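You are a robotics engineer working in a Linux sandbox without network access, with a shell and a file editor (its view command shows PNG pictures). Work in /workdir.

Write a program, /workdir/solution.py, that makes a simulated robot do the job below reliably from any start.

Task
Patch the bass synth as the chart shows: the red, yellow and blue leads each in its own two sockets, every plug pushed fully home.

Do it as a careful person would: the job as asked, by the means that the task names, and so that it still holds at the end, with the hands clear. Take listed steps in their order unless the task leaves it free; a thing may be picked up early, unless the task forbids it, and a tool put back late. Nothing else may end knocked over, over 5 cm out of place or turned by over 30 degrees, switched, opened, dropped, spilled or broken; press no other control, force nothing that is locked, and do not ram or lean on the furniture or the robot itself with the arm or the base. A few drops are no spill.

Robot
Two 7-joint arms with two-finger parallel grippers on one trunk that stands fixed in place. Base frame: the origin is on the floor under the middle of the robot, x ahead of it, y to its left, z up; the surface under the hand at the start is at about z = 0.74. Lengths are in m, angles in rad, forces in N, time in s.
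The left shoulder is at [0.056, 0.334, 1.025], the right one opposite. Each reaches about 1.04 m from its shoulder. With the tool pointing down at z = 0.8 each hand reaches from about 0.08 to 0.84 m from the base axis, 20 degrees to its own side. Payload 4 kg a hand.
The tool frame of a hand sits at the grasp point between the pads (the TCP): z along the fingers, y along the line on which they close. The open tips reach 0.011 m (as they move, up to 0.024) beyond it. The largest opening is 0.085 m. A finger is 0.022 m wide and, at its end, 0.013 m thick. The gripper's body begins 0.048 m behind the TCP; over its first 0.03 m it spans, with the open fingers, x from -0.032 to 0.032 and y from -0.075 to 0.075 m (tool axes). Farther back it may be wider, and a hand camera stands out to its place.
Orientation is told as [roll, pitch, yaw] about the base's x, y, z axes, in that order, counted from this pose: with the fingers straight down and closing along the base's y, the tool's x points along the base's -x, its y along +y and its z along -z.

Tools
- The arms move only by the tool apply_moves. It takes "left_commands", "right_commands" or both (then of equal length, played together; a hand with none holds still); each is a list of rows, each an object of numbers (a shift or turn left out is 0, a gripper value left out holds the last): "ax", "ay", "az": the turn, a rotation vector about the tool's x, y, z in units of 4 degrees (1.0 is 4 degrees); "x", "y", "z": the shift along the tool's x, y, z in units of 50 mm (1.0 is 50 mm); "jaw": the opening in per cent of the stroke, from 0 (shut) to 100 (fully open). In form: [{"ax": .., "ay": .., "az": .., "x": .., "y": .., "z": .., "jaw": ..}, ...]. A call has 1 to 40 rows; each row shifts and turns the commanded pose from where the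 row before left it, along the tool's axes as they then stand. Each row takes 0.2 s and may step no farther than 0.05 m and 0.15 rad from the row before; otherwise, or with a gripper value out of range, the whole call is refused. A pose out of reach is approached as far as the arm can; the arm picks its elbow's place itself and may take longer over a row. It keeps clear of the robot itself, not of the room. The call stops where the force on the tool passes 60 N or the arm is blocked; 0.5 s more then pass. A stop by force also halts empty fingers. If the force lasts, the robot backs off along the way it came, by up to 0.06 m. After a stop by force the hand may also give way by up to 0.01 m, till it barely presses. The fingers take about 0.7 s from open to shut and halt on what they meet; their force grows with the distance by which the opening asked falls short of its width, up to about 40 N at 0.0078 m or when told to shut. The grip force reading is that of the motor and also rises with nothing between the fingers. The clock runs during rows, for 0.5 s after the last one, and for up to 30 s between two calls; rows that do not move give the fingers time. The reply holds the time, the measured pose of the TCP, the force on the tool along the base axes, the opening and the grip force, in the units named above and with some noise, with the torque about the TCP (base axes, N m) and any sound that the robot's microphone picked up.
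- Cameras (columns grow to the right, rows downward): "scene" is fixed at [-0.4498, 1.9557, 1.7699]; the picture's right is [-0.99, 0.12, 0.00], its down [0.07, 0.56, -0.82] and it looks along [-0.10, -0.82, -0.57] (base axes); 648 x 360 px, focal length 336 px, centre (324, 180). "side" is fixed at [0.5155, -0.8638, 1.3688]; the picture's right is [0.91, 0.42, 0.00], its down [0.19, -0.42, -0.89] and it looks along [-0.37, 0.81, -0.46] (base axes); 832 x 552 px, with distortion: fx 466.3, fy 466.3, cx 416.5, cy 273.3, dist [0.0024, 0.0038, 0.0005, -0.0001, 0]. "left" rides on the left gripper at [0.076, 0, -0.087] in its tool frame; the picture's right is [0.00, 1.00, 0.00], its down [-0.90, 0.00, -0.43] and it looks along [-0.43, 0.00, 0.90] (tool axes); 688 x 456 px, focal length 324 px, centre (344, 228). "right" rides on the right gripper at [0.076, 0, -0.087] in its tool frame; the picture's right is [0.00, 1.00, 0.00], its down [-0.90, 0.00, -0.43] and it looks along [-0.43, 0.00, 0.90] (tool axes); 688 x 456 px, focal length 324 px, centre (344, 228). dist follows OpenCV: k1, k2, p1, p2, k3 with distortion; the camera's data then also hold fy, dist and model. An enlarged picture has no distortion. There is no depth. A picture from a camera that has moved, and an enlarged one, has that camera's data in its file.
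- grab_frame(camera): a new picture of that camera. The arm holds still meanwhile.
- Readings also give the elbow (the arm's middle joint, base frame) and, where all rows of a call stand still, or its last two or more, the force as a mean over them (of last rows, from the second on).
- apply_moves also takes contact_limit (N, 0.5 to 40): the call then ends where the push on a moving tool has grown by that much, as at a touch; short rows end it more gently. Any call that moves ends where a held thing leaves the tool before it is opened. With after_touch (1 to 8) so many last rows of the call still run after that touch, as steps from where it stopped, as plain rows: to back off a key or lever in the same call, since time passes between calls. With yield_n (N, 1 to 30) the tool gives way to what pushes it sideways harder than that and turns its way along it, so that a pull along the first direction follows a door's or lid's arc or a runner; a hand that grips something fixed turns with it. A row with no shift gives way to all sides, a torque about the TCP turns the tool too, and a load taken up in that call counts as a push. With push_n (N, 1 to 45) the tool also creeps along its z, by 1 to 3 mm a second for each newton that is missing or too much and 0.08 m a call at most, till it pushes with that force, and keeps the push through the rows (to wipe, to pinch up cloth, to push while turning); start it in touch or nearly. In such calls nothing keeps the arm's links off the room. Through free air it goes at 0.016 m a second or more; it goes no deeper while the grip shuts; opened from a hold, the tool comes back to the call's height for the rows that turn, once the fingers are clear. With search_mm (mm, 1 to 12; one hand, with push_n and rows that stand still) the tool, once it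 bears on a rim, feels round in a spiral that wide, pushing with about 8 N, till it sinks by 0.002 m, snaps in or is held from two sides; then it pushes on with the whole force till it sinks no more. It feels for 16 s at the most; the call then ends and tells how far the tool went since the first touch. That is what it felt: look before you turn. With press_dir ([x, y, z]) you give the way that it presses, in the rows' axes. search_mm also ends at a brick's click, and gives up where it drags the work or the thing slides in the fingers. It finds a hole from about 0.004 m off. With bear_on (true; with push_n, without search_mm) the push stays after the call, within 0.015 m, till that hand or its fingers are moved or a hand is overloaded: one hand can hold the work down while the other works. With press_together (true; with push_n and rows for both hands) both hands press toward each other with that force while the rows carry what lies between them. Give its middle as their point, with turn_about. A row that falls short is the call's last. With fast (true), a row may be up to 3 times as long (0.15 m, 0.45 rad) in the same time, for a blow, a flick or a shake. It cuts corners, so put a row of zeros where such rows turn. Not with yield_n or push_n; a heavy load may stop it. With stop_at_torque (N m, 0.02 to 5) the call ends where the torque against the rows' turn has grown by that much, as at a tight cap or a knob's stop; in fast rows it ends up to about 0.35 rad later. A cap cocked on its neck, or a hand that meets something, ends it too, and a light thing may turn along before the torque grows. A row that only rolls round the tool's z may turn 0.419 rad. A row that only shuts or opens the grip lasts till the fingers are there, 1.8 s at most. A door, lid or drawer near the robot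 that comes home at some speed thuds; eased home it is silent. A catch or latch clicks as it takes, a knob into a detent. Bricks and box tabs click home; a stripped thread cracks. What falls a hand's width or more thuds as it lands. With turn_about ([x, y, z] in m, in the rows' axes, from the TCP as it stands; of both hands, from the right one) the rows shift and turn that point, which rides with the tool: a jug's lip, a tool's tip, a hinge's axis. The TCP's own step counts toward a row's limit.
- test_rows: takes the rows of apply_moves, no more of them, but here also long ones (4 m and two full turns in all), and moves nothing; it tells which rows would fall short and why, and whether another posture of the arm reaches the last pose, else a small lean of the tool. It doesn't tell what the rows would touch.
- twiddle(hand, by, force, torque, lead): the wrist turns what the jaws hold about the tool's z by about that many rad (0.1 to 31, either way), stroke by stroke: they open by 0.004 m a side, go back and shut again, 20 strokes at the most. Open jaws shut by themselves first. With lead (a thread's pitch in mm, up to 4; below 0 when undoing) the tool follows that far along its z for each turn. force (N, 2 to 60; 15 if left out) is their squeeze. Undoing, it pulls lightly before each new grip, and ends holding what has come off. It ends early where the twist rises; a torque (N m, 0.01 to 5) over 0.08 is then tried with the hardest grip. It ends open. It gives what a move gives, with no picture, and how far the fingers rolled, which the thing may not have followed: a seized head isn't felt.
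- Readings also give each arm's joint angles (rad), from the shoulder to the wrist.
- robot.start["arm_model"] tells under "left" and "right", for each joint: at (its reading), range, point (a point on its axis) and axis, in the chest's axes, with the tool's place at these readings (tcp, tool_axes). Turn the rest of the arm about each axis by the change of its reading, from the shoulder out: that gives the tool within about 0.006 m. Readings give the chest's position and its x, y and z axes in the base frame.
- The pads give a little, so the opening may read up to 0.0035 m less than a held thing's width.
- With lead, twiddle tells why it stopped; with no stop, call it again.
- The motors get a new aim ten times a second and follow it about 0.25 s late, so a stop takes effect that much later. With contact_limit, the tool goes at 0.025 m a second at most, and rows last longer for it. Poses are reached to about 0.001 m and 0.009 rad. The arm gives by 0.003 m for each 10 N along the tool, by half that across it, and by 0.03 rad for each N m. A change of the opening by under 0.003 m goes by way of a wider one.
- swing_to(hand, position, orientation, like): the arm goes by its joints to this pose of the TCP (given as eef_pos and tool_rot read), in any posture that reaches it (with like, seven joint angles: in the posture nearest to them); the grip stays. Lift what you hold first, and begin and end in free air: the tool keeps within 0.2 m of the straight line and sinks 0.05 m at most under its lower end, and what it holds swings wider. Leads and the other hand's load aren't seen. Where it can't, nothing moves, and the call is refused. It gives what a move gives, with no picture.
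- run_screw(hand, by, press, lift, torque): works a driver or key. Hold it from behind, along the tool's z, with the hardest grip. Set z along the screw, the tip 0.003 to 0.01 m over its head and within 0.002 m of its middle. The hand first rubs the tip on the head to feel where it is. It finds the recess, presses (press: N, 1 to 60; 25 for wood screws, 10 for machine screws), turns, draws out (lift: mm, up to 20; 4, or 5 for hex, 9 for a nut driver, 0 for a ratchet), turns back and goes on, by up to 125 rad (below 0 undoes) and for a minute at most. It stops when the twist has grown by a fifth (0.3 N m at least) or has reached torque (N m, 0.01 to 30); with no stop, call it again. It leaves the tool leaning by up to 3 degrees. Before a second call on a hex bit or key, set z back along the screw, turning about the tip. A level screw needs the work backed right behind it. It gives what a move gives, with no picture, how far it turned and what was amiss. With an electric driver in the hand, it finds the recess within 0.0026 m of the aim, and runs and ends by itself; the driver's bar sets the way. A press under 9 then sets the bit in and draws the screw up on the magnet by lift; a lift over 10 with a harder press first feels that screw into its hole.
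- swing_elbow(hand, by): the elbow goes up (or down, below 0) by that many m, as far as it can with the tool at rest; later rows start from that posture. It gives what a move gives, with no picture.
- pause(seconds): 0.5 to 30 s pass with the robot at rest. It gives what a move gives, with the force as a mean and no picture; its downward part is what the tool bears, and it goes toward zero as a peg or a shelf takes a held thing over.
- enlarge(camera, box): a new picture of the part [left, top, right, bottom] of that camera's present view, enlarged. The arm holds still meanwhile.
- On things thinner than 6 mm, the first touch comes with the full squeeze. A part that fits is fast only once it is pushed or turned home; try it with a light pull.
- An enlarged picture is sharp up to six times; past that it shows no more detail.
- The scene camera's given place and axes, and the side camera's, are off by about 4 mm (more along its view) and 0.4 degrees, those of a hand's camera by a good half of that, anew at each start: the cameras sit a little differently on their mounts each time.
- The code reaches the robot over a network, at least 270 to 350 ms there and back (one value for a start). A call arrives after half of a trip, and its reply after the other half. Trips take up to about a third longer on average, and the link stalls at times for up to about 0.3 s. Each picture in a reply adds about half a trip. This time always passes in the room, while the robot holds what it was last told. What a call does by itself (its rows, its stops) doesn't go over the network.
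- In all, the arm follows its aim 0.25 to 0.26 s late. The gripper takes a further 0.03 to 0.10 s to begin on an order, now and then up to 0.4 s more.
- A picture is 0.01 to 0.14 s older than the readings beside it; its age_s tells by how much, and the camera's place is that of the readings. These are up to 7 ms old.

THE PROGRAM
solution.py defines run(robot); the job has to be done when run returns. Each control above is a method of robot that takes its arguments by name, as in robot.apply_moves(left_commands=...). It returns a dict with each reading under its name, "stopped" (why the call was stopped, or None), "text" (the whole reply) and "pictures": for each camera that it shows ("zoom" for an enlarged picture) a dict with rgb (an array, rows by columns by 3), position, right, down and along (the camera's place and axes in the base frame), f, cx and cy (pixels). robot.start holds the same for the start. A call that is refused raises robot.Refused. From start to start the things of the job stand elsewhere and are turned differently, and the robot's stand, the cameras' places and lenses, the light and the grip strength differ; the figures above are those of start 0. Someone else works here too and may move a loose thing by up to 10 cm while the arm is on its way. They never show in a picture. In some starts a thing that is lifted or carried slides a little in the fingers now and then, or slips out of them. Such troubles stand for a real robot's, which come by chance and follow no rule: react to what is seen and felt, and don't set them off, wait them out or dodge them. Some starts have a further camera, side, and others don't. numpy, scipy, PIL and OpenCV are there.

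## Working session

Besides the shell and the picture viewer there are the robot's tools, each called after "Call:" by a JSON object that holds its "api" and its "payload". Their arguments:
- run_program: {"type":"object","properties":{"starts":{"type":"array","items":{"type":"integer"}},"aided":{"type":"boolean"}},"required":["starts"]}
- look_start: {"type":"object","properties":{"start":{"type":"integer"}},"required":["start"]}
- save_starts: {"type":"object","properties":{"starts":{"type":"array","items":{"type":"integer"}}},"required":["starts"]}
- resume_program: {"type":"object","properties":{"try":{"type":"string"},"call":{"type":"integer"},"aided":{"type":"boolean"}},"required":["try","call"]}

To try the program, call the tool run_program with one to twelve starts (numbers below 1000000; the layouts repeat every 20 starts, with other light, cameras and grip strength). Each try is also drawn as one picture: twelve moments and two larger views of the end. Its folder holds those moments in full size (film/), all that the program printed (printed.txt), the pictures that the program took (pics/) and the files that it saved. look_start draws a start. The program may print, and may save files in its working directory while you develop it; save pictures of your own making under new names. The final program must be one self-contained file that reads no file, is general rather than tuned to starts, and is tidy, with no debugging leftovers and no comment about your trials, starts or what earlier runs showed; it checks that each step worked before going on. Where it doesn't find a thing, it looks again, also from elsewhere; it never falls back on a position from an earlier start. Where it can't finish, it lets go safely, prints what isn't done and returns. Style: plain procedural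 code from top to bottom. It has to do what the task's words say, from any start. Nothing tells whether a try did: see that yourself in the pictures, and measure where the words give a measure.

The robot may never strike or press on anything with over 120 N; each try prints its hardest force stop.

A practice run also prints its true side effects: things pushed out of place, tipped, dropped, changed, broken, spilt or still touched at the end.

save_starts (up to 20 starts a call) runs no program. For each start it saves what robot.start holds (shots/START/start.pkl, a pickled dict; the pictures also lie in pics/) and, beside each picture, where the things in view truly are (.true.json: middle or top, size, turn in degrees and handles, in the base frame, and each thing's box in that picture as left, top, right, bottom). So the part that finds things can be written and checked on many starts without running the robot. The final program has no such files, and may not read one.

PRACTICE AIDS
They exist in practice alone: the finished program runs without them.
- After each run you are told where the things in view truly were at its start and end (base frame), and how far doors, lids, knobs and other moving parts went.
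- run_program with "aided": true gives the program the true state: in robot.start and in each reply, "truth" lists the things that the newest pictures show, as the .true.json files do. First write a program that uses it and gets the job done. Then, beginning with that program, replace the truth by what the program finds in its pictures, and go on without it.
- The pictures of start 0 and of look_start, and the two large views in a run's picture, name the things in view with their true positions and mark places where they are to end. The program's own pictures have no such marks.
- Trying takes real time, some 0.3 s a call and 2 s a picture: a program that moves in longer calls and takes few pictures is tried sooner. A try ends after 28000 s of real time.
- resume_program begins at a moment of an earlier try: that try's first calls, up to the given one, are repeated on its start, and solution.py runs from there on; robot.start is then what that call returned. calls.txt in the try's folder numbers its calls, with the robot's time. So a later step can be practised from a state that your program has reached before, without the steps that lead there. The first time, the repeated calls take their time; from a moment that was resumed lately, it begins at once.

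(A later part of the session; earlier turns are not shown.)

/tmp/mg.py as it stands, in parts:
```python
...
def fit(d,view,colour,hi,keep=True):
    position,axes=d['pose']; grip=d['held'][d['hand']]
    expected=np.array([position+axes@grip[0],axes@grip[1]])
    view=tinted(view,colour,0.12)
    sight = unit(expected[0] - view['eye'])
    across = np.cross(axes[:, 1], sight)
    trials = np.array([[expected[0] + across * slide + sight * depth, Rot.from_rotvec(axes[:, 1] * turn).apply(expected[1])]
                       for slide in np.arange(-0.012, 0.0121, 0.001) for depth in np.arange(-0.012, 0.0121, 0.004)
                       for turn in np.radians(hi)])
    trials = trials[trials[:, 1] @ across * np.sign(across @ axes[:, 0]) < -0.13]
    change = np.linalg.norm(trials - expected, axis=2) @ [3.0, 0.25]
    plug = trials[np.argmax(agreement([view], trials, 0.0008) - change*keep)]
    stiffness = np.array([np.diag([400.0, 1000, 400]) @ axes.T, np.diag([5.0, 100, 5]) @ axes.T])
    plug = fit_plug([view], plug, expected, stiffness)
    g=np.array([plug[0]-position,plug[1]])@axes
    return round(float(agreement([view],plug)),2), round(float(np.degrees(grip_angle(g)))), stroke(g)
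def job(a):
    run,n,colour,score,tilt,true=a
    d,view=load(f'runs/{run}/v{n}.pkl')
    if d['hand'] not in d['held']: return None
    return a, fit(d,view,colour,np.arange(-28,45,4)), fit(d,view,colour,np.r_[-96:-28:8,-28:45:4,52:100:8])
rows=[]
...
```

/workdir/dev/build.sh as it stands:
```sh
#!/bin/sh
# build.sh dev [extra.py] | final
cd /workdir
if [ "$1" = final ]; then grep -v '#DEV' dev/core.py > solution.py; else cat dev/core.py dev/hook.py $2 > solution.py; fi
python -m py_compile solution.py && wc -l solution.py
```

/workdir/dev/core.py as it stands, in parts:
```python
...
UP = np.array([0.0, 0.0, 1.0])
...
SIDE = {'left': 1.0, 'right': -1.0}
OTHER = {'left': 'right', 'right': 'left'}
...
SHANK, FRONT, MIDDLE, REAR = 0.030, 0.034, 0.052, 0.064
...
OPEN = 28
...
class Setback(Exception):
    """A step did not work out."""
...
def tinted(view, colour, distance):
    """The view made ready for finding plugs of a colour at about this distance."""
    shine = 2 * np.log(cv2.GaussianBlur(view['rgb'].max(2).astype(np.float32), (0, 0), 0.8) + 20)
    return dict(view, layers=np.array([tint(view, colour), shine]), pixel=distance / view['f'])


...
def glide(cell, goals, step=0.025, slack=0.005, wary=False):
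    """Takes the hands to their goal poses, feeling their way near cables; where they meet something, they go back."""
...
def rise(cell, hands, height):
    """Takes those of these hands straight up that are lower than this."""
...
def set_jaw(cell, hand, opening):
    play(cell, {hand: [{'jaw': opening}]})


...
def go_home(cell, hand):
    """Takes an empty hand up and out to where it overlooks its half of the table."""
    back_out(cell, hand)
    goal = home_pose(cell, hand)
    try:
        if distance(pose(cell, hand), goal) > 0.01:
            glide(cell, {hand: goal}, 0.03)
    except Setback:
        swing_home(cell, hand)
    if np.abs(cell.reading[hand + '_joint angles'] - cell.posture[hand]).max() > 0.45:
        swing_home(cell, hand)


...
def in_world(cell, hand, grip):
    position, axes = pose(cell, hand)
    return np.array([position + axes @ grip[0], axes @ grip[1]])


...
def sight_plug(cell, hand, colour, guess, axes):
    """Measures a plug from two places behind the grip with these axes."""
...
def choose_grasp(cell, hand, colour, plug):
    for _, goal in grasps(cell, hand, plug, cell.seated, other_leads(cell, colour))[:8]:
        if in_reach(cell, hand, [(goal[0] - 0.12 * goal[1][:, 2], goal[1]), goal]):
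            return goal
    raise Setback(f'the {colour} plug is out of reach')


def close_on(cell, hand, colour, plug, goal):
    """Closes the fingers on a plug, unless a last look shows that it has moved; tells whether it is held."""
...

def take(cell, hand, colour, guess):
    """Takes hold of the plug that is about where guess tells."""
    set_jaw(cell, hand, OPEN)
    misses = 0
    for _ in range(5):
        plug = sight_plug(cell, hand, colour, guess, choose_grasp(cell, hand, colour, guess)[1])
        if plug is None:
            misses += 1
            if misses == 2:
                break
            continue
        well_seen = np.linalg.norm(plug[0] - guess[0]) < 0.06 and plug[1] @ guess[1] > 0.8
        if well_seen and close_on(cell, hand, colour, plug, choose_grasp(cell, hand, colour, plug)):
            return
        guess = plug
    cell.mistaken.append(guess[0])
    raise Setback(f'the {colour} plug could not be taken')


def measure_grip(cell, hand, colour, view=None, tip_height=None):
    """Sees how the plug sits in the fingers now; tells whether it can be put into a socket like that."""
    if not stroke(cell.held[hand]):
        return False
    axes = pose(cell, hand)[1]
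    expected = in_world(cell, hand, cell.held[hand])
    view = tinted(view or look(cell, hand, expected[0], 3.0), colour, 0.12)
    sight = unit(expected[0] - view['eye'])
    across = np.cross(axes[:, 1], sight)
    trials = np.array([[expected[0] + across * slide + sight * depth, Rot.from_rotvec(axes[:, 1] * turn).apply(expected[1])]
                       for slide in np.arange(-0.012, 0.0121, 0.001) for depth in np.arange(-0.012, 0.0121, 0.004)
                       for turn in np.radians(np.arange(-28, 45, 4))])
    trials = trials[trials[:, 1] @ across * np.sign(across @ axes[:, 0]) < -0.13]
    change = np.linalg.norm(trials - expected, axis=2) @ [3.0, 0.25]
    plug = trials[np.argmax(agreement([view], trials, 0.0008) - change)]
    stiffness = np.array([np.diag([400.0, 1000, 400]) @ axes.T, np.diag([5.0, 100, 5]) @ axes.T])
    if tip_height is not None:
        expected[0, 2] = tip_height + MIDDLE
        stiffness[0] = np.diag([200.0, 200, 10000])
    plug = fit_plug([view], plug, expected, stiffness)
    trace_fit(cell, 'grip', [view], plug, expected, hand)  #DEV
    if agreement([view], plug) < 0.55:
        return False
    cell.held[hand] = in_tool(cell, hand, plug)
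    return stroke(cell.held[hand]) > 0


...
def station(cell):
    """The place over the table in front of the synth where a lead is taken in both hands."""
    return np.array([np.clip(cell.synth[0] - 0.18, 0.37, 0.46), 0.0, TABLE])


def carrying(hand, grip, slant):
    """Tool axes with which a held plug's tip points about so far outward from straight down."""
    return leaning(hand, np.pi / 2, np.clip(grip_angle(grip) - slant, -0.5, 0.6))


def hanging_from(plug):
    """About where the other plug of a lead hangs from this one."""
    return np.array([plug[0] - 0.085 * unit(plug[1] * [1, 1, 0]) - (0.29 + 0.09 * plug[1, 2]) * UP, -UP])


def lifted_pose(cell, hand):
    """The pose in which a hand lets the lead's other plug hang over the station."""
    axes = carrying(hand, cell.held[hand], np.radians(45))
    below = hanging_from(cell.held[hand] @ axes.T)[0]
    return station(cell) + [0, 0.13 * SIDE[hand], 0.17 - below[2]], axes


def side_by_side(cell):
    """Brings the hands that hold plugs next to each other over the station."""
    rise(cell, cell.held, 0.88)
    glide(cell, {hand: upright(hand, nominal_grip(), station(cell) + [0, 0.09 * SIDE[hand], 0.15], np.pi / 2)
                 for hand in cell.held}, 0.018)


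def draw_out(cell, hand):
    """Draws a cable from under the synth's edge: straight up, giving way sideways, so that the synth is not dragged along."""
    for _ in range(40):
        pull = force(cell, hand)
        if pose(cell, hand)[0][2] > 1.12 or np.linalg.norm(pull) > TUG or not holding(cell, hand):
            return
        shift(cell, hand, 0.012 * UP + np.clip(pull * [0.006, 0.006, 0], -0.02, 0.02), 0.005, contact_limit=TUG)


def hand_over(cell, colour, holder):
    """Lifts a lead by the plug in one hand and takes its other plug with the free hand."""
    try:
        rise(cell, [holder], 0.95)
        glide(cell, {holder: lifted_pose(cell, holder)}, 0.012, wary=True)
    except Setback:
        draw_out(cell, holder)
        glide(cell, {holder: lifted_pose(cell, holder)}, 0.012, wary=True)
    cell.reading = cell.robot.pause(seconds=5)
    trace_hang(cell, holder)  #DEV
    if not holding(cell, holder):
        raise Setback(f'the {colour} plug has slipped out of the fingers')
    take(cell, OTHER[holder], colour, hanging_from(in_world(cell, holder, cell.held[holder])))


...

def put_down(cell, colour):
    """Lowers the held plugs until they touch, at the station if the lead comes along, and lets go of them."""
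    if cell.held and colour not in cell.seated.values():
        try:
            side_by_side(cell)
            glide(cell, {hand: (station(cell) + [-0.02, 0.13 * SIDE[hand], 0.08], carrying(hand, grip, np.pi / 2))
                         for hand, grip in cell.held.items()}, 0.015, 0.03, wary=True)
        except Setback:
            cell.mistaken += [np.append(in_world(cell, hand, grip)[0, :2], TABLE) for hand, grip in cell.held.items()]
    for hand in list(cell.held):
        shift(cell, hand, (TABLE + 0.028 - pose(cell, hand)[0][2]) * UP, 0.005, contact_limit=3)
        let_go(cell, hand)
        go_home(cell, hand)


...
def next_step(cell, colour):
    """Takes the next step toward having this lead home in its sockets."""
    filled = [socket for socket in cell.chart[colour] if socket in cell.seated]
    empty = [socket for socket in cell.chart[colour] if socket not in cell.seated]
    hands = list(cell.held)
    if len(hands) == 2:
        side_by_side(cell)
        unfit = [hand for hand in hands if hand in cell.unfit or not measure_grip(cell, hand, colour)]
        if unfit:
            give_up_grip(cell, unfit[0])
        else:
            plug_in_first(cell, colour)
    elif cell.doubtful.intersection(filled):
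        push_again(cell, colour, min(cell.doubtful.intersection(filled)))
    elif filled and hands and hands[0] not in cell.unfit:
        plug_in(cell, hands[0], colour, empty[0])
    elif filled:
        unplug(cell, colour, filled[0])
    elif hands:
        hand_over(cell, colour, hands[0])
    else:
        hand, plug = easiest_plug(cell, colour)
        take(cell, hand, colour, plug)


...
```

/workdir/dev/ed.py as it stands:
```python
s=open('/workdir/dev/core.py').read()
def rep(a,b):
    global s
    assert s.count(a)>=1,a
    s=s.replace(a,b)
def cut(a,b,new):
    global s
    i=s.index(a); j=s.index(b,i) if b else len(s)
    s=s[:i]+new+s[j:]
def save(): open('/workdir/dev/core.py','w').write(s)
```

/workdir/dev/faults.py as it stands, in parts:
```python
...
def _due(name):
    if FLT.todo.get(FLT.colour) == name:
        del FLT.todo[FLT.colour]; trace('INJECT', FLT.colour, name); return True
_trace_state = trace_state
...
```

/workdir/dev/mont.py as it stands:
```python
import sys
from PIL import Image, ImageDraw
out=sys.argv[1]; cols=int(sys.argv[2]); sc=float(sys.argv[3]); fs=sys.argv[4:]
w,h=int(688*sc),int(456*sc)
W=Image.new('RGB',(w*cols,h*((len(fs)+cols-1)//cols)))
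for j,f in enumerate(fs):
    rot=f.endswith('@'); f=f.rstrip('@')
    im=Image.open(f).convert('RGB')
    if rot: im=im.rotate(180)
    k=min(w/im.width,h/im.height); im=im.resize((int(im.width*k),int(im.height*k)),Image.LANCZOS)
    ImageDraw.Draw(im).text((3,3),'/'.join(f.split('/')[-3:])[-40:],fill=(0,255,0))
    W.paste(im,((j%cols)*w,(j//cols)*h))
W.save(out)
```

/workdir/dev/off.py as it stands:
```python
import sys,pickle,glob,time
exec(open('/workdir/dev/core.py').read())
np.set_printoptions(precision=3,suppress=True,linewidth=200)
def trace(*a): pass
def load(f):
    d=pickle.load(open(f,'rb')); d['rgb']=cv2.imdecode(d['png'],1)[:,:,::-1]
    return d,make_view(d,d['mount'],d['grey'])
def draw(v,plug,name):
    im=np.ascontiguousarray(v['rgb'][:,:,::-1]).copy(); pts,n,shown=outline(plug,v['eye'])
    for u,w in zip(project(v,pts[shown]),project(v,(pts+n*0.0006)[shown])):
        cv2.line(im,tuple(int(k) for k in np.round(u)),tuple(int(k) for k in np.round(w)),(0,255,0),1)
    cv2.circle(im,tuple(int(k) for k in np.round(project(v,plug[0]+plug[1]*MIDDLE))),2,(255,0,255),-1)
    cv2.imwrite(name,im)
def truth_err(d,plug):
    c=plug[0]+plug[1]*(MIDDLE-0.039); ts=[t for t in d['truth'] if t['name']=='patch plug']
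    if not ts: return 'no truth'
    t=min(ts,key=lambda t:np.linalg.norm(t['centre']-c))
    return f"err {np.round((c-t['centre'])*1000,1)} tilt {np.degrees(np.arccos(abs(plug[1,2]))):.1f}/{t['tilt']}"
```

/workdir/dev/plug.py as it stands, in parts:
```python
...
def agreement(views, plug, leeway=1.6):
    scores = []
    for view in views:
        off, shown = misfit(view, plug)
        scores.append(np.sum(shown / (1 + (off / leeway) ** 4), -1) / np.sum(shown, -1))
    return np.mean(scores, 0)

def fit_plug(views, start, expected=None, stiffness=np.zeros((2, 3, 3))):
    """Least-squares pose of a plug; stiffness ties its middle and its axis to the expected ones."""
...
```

```bash
cd /workdir && cat > /tmp/mg2.py <<'EOF'
exec(open('/workdir/dev/off.py').read())
for run,n in (('026_start159',19),('026_start159',22),('026_start59',19),('026_start59',21),('026_start39',17),('023_start99',37),('026_start179',19),('026_start139',19)):
    d,view=load(f'runs/{run}/v{n:03d}.pkl')
    position,axes=d['pose']; grip=d['held'][d['hand']]
    expected=np.array([position+axes@grip[0],axes@grip[1]])
    t=min([t for t in d['truth'] if t['name']=='patch plug'],key=lambda t:np.linalg.norm(t['centre']-expected[0]))
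    view=tinted(view,'blue',0.12)
    c=(np.array(t['centre'])-position)@axes
    best=[]
    for th in np.radians(np.arange(-180,180,4)):
        a=np.array([-np.sin(th),0,np.cos(th)])
        for dx in np.arange(-.003,.0031,.001):
          for dz in np.arange(-.003,.0031,.001):
            g=np.array([c*[1,0,1]+[dx,0,dz]-a*(MIDDLE-0.039),a]); best.append((np.degrees(th),g))
    P=np.array([[position+axes@g[0],axes@g[1]] for _,g in best]); s=agreement([view],P,0.0008); k=np.argmax(s)
    p=fit_plug([view],P[k])
    print(run,n,'tilt',t['tilt'],'centre',c,'held',grip[0],'best',round(best[k][0]),best[k][1][0],round(s[k],2),round(agreement([view],p),2))
    draw(view,p,f'/tmp/t_{run}_{n}.png')
EOF
python /tmp/mg2.py; python dev/mont.py /tmp/m.png 4 0.55 /tmp/t_026_start159_19.png /tmp/t_026_start159_22.png /tmp/t_026_start59_19.png /tmp/t_026_start59_21.png /tmp/t_026_start39_17.png /tmp/t_023_start99_37.png /tmp/t_026_start179_19.png /tmp/t_026_start139_19.png
```

```text
026_start159 19 tilt 76 centre [-0.012 -0.001  0.019] held [-0.    -0.     0.023] best 132 [-0.004  0.     0.031] 0.74 0.94
026_start159 22 tilt 82 centre [-0.011 -0.     0.02 ] held [-0.003 -0.     0.017] best 132 [-0.004  0.     0.031] 0.97 0.94
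026_start59 19 tilt 79 centre [-0.012 -0.     0.021] held [-0.001 -0.     0.023] best 140 [-0.     0.     0.028] 0.96 0.97
026_start59 21 tilt 56 centre [-0.012  0.     0.021] held [-0.001 -0.     0.027] best 132 [-0.004  0.     0.032] 1.0 0.98
026_start39 17 tilt 33 centre [-0.013 -0.     0.023] held [-0.001  0.     0.023] best -140 [-0.024  0.     0.033] 0.99 0.99
023_start99 37 tilt 94 centre [-0.011 -0.     0.02 ] held [-0.001  0.     0.017] best 136 [-0.003  0.     0.032] 1.0 1.0
026_start179 19 tilt 84 centre [-0.008  0.     0.021] held [0.001 0.    0.023] best 136 [-0.002  0.     0.033] 0.98 0.96
026_start139 19 tilt 76 centre [-0.01   0.001  0.02 ] held [0.001 0.    0.023] best 132 [0.002 0.    0.026] 0.95 0.95
```

View /tmp/m.png

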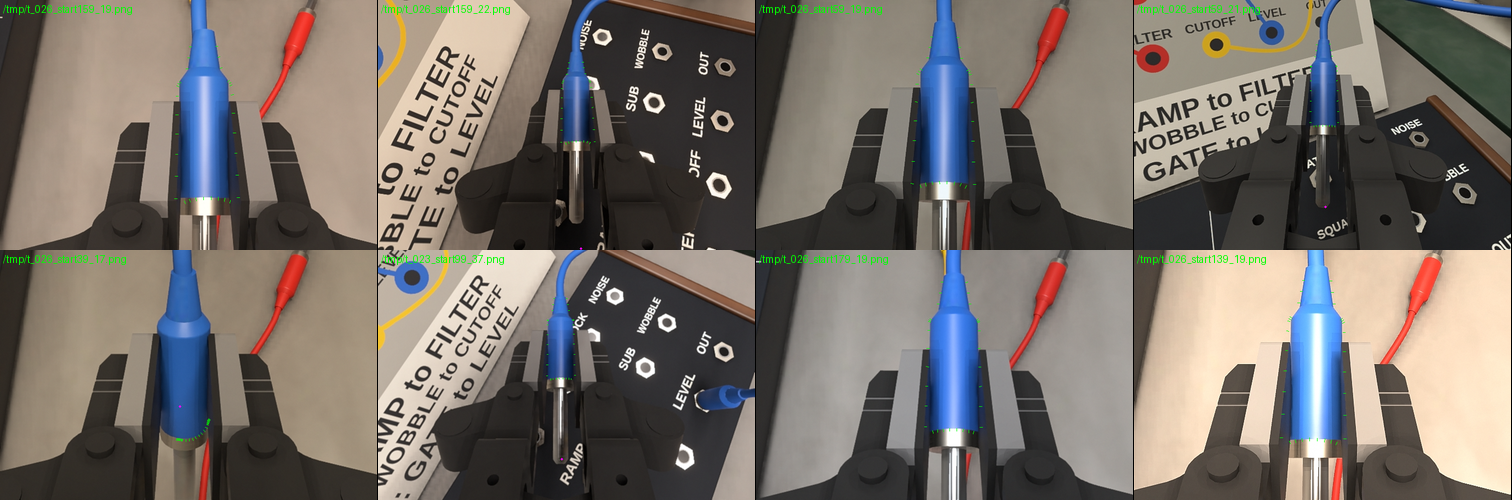

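```bash
cd /workdir && python - <<'EOF'
s=open('/tmp/mg.py').read()
s=s.replace("change = np.linalg.norm(trials - expected, axis=2) @ [3.0, 0.25]","change = np.minimum(np.linalg.norm(trials - expected, axis=2), 9 if keep else 0.3) @ [3.0, 0.25]").replace("change*keep","change")
s=s.replace("fit(d,view,colour,np.r_[-96:-28:8,-28:45:4,52:100:8])","fit(d,view,colour,np.r_[-100:-28:8,-28:45:4],False)").replace("Pool(4)","Pool(2)").replace('k%6==0','k%3==0')
open('/tmp/mg.py','w').write(s)
EOF
time python /tmp/mg.py
```

```text
318 2
015_start5 060 red 0.875 0.309 1 (0.88, 57, 0.03) (0.8, 58, 0.03)
017_start21 017 blue 0.113 7.233 39 (0.11, 65, 0.03) (0.11, 65, 0.03)
017_start21 047 yellow 0.264 15.313 28 (0.26, 45, 0.03) (0.26, 45, 0.03)
017_start26 046 yellow 0.057 2.03 22 (0.06, 55, 0.03) (0.06, 55, 0.03)
017_start27 071 red 0.895 16.685 8 (0.89, 43, 0.0) (0.89, 43, 0.0)
017_start30 022 blue 0.275 0.313 32 (0.28, 58, 0.014) (0.28, 58, 0.014)
017_start31 068 red 0.139 13.32 2 (0.14, 44, 0.014) (0.14, 44, 0.014)
023_start59 020 blue 0.58 6.622 86 (0.58, 50, 0.03) (0.58, 50, 0.03)
023_start59 022 blue 0.718 4.14 93 (0.72, 46, 0.03) (0.72, 46, 0.03)
023_start59 023 blue 0.57 7.155 94 (0.57, 38, 0.0) (0.97, 149, 0.0)
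023_start99 025 blue 0.594 5.04 87 (0.59, 52, 0.03) (0.94, 150, 0.0)
023_start99 029 blue 0.624 8.869 86 (0.62, 48, 0.03) (0.95, 153, 0.0)
023_start99 031 blue 0.683 1.122 0 (0.68, 59, 0.014) (0.68, 59, 0.014)
023_start99 032 blue 0.575 0.271 1 (0.57, 59, 0.014) (0.57, 59, 0.014)
023_start99 037 blue 0.738 4.436 94 (0.74, 53, 0.03) (0.97, 152, 0.0)
023_start99 038 blue 0.7 4.162 90 (0.7, 49, 0.03) (0.95, 156, 0.0)
026_start119 017 blue 0.945 38.132 44 (0.94, 95, 0.0) (0.96, 100, 0.0)
026_start139 019 blue 0.835 27.867 76 (0.83, 85, 0.0) (0.94, 135, 0.0)
026_start159 019 blue 0.621 4.12 76 (0.62, 53, 0.03) (0.99, 130, 0.0)
026_start159 021 blue 0.654 1.922 80 (0.65, 51, 0.03) (0.92, 139, 0.0)
026_start159 022 blue 0.699 1.095 82 (0.7, 50, 0.03) (0.92, 147, 0.0)
026_start179 019 blue 0.829 21.437 84 (0.83, 79, 0.014) (0.96, 145, 0.0)
026_start179 021 blue 0.892 1.851 62 (0.89, 80, 0.0) (0.89, 80, 0.0)
026_start39 017 blue 0.764 0.591 33 (0.76, 57, 0.03) (0.76, 57, 0.03)
026_start59 019 blue 0.8 23.176 79 (0.8, 80, 0.014) (0.9, 143, 0.0)
026_start59 021 blue 0.898 0.974 56 (0.9, 81, 0.0) (0.9, 81, 0.0)
026_start99 097 blue 0.833 20.77 80 (0.83, 78, 0.014) (0.96, 141, 0.0)
026_start99 099 blue 0.654 14.986 60 (0.65, 63, 0.03) (0.99, 143, 0.0)
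026_start99 100 blue 0.891 18.4 74 (0.89, 81, 0.0) (0.99, 144, 0.0)
real	1m47.710s
user	3m20.083s
sys	0m10.347s
```

```bash
cd /workdir && cp dev/core.py dev/core_v5.py && python - <<'EOF'
exec(open('dev/ed.py').read())
rep("for turn in np.radians(np.arange(-28, 45, 4))])","for turn in np.radians(np.r_[-100:-28:8, -28:45:4])])")
rep("change = np.linalg.norm(trials - expected, axis=2) @ [3.0, 0.25]","change = np.minimum(np.linalg.norm(trials - expected, axis=2), 0.3) @ [3.0, 0.25]")
cut("def take(cell, hand, colour, guess):","def measure_grip",'''def take(cell, hand, colour, guesses):
    """Takes hold of a plug, looking for it about where one guess after the other tells."""
    set_jaw(cell, hand, OPEN)
    for guess in guesses:
        for _ in range(3):
            plug = sight_plug(cell, hand, colour, guess, choose_grasp(cell, hand, colour, guess)[1])
            if plug is None:
                break
            well_seen = np.linalg.norm(plug[0] - guess[0]) < 0.06 and plug[1] @ guess[1] > 0.8
            if well_seen and close_on(cell, hand, colour, plug, choose_grasp(cell, hand, colour, plug)):
                return
            guess = plug
    raise Setback(f'the {colour} plug could not be taken')


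''')
rep('''    take(cell, OTHER[holder], colour, hanging_from(in_world(cell, holder, cell.held[holder])))
''','''    plug = in_world(cell, holder, cell.held[holder])
    take(cell, OTHER[holder], colour, [hanging_from(plug), np.array([plug[0] - 0.24 * UP, -UP])])
''')
rep('''        take(cell, hand, colour, plug)
''','''        cell.mistaken.append(plug[0])
        take(cell, hand, colour, [plug, plug])
        cell.mistaken.pop()
''')
rep('''    """Draws a cable from under the synth's edge: straight up, giving way sideways, so that the synth is not dragged along."""
    for _ in range(40):
''','''    """Draws a cable from under the synth's edge: straight up, giving way sideways, so that the synth is not dragged along.

    Such a pull turns the plug in the fingers, so it has to be gripped afresh later.
    """
    cell.unfit.add(hand)
    for _ in range(40):
''')
cut('def put_down(cell, colour):','        except Setback:\n            cell.mistaken +=','''def put_down(cell, colour):
    """Lays a held lead out along the front of the synth, or just lowers it if it is caught, and lets go of it."""
    if cell.held and colour not in cell.seated.values():
        try:
            if len(cell.held) == 2:
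                side_by_side(cell)
            else:
                rise(cell, cell.held, 0.95)
                glide(cell, {hand: (station(cell) + [-0.02, -0.1 * SIDE[hand], 0.38], lifted_pose(cell, hand)[1])
                             for hand in cell.held}, 0.015, 0.03, wary=True)
            glide(cell, {hand: (station(cell) + [-0.02, 0.13 * SIDE[hand], 0.08], carrying(hand, grip, np.pi / 2))
                         for hand, grip in cell.held.items()}, 0.015, 0.03, wary=True)
''')
save()
EOF
sed -n '/^def draw_out/,/^# -.* plugging in/p' dev/core.py; cat dev/faults.py; cat /tmp/ft.py
```

```text
def draw_out(cell, hand):
    """Draws a cable from under the synth's edge: straight up, giving way sideways, so that the synth is not dragged along.

    Such a pull turns the plug in the fingers, so it has to be gripped afresh later.
    """
    cell.unfit.add(hand)
    for _ in range(40):
        pull = force(cell, hand)
        if pose(cell, hand)[0][2] > 1.12 or np.linalg.norm(pull) > TUG or not holding(cell, hand):
            return
        shift(cell, hand, 0.012 * UP + np.clip(pull * [0.006, 0.006, 0], -0.02, 0.02), 0.005, contact_limit=TUG)


def hand_over(cell, colour, holder):
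    """Lifts a lead by the plug in one hand and takes its other plug with the free hand."""
    try:
        rise(cell, [holder], 0.95)
        glide(cell, {holder: lifted_pose(cell, holder)}, 0.012, wary=True)
    except Setback:
        draw_out(cell, holder)
        glide(cell, {holder: lifted_pose(cell, holder)}, 0.012, wary=True)
    cell.reading = cell.robot.pause(seconds=5)
    trace_hang(cell, holder)  #DEV
    if not holding(cell, holder):
        raise Setback(f'the {colour} plug has slipped out of the fingers')
    plug = in_world(cell, holder, cell.held[holder])
    take(cell, OTHER[holder], colour, [hanging_from(plug), np.array([plug[0] - 0.24 * UP, -UP])])


def give_up_grip(cell, hand):
    """Lets one of two held plugs hang again, so that it can be taken afresh."""
    holder = OTHER[hand]
    axes = leaning(hand, np.pi / 2, GRIP_ANGLE)
    glide(cell, {holder: lifted_pose(cell, holder), hand: (station(cell) + [0, 0.02 * SIDE[hand], 0.175], axes)}, 0.018)
    let_go(cell, hand)
    glide(cell, {hand: (pose(cell, hand)[0] - 0.1 * axes[:, 2], axes)})


def put_down(cell, colour):
    """Lays a held lead out along the front of the synth, or just lowers it if it is caught, and lets go of it."""
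    if cell.held and colour not in cell.seated.values():
        try:
            if len(cell.held) == 2:
                side_by_side(cell)
            else:
                rise(cell, cell.held, 0.95)
                glide(cell, {hand: (station(cell) + [-0.02, -0.1 * SIDE[hand], 0.38], lifted_pose(cell, hand)[1])
                             for hand in cell.held}, 0.015, 0.03, wary=True)
            glide(cell, {hand: (station(cell) + [-0.02, 0.13 * SIDE[hand], 0.08], carrying(hand, grip, np.pi / 2))
                         for hand, grip in cell.held.items()}, 0.015, 0.03, wary=True)
        except Setback:
            cell.mistaken += [np.append(in_world(cell, hand, grip)[0, :2], TABLE) for hand, grip in cell.held.items()]
    for hand in list(cell.held):
        shift(cell, hand, (TABLE + 0.028 - pose(cell, hand)[0][2]) * UP, 0.005, contact_limit=3)
        let_go(cell, hand)
        go_home(cell, hand)


# ---------------------------------------------------------------- plugging in

# ======================= fault injection
LAYOUTS = np.array([[.52,.05],[.545,.031],[.555,-.033],[.557,-.035],[.564,0],[.619,-.024],[.589,-.017],[.645,.034],[.54,.002],[.606,-.007],[.649,.036],[.564,-.018],[.53,.013],[.559,-.058],[.629,0],[.522,-.044],[.606,.08],[.534,-.122],[.602,.065],[.606,-.082]])
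exec(FAULT_TABLE)
FLT = SimpleNamespace(colour=None, todo=None, two=False)
def _slip(cell, hand):
    trace('INJECT slip', hand)
    set_jaw(cell, hand, 45); cell.robot.pause(seconds=1); set_jaw(cell, hand, 0)
def _due(name):
    if FLT.todo.get(FLT.colour) == name:
        del FLT.todo[FLT.colour]; trace('INJECT', FLT.colour, name); return True
_trace_state = trace_state
def trace_state(cell, colour):
    if FLT.todo is None:
        k = int(np.argmin(np.linalg.norm(LAYOUTS - cell.synth[:2], axis=1)))
        FLT.todo = dict(zip(('blue', 'yellow', 'red'), FAULTS.get(k, '- - -').split())); trace('FAULTS', k, FLT.todo)
    if colour != FLT.colour: FLT.two = False
    FLT.colour = colour
    if _due('two'): FLT.two = True
    if len(cell.held) == 2 and _due('synth') or len(cell.held) == 1 and colour in cell.seated.values() and _due('synth2'):
        cell.synth = cell.synth + [-0.02, -0.06, 0, 0.12]
    _trace_state(cell, colour)
_glide = glide
def glide(cell, goals, *a, **k):
    _glide(cell, goals, *a, **k)
    if FLT.todo is None: return
    f = sys._getframe(1); c1, c2 = f.f_code.co_name, f.f_back.f_code.co_name
    hands = list(goals); n = list(cell.seated.values()).count(FLT.colour)
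    if c1 == 'hand_over' and _due('lift') or (c1, c2) == ('rise', 'hand_over') and _due('lift0'): _slip(cell, hands[0])
    if c1 == 'close_on' and len(cell.held) == 1 and _due('holder'): _slip(cell, OTHER[hands[0]])
    if c1 == 'side_by_side' and len(hands) == 2:
        if _due('sideL'): _slip(cell, 'left')
        if _due('sideR'): _slip(cell, 'right')
    if c1 == 'plug_in_first':
        if _due('first'): _slip(cell, hands[0])
        if _due('waiter'): _slip(cell, hands[1])
    if c1 == 'find_opening':
        if n == 0 and _due('wait2'): _slip(cell, OTHER[hands[0]])
        if n == 1 and _due('second'): _slip(cell, hands[0])
_stroke = stroke
def stroke(grip):
    f = sys._getframe(1)
    if FLT.two and f.f_code.co_name == 'finish_plug' and f.f_back.f_code.co_name == 'plug_in': return min(STARTED, _stroke(grip))
    return _stroke(grip)
_easiest = easiest_plug
def easiest_plug(cell, colour):
    hand, plug = _easiest(cell, colour)
    if _due('lead'): plug = np.array([plug[0] + [-0.06, 0.07, 0], Rot.from_rotvec([0, 0, 0.5]).apply(plug[1])])
    return hand, plug

FAULT_TABLE = """FAULTS = {0: 'lift two -', 1: 'sideL second -', 4: 'first - two', 5: 'wait2 lead synth', 6: 'synth sideR -', 7: 'holder - second', 8: '- waiter first', 9: 'lift0 synth2 wait2', 10: 'second first lead', 11: 'two wait2 sideL'}"""
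```

```bash
cd /workdir && python - <<'EOF'
s=open('dev/faults.py').read()
s=s.replace("    _trace_state(cell, colour)\n","    if colour not in cell.seated.values() and (len(cell.held) == 1 and _due('put1') or len(cell.held) == 2 and _due('put2')): put_down(cell, colour)\n    _trace_state(cell, colour)\n")
open('dev/faults.py','w').write(s)
EOF
cat > /tmp/ft.py <<'EOF'

FAULT_TABLE = """FAULTS = {1: 'put1 - put1', 4: '- put1 put2', 5: 'put2 put1 -', 0: 'put1 put1 -', 8: '- holder put1'}"""
EOF
cp /tmp/ft.py dev/ft.py; sh dev/build.sh dev "/tmp/ft.py dev/faults.py"
```

```text
1507 solution.py
```

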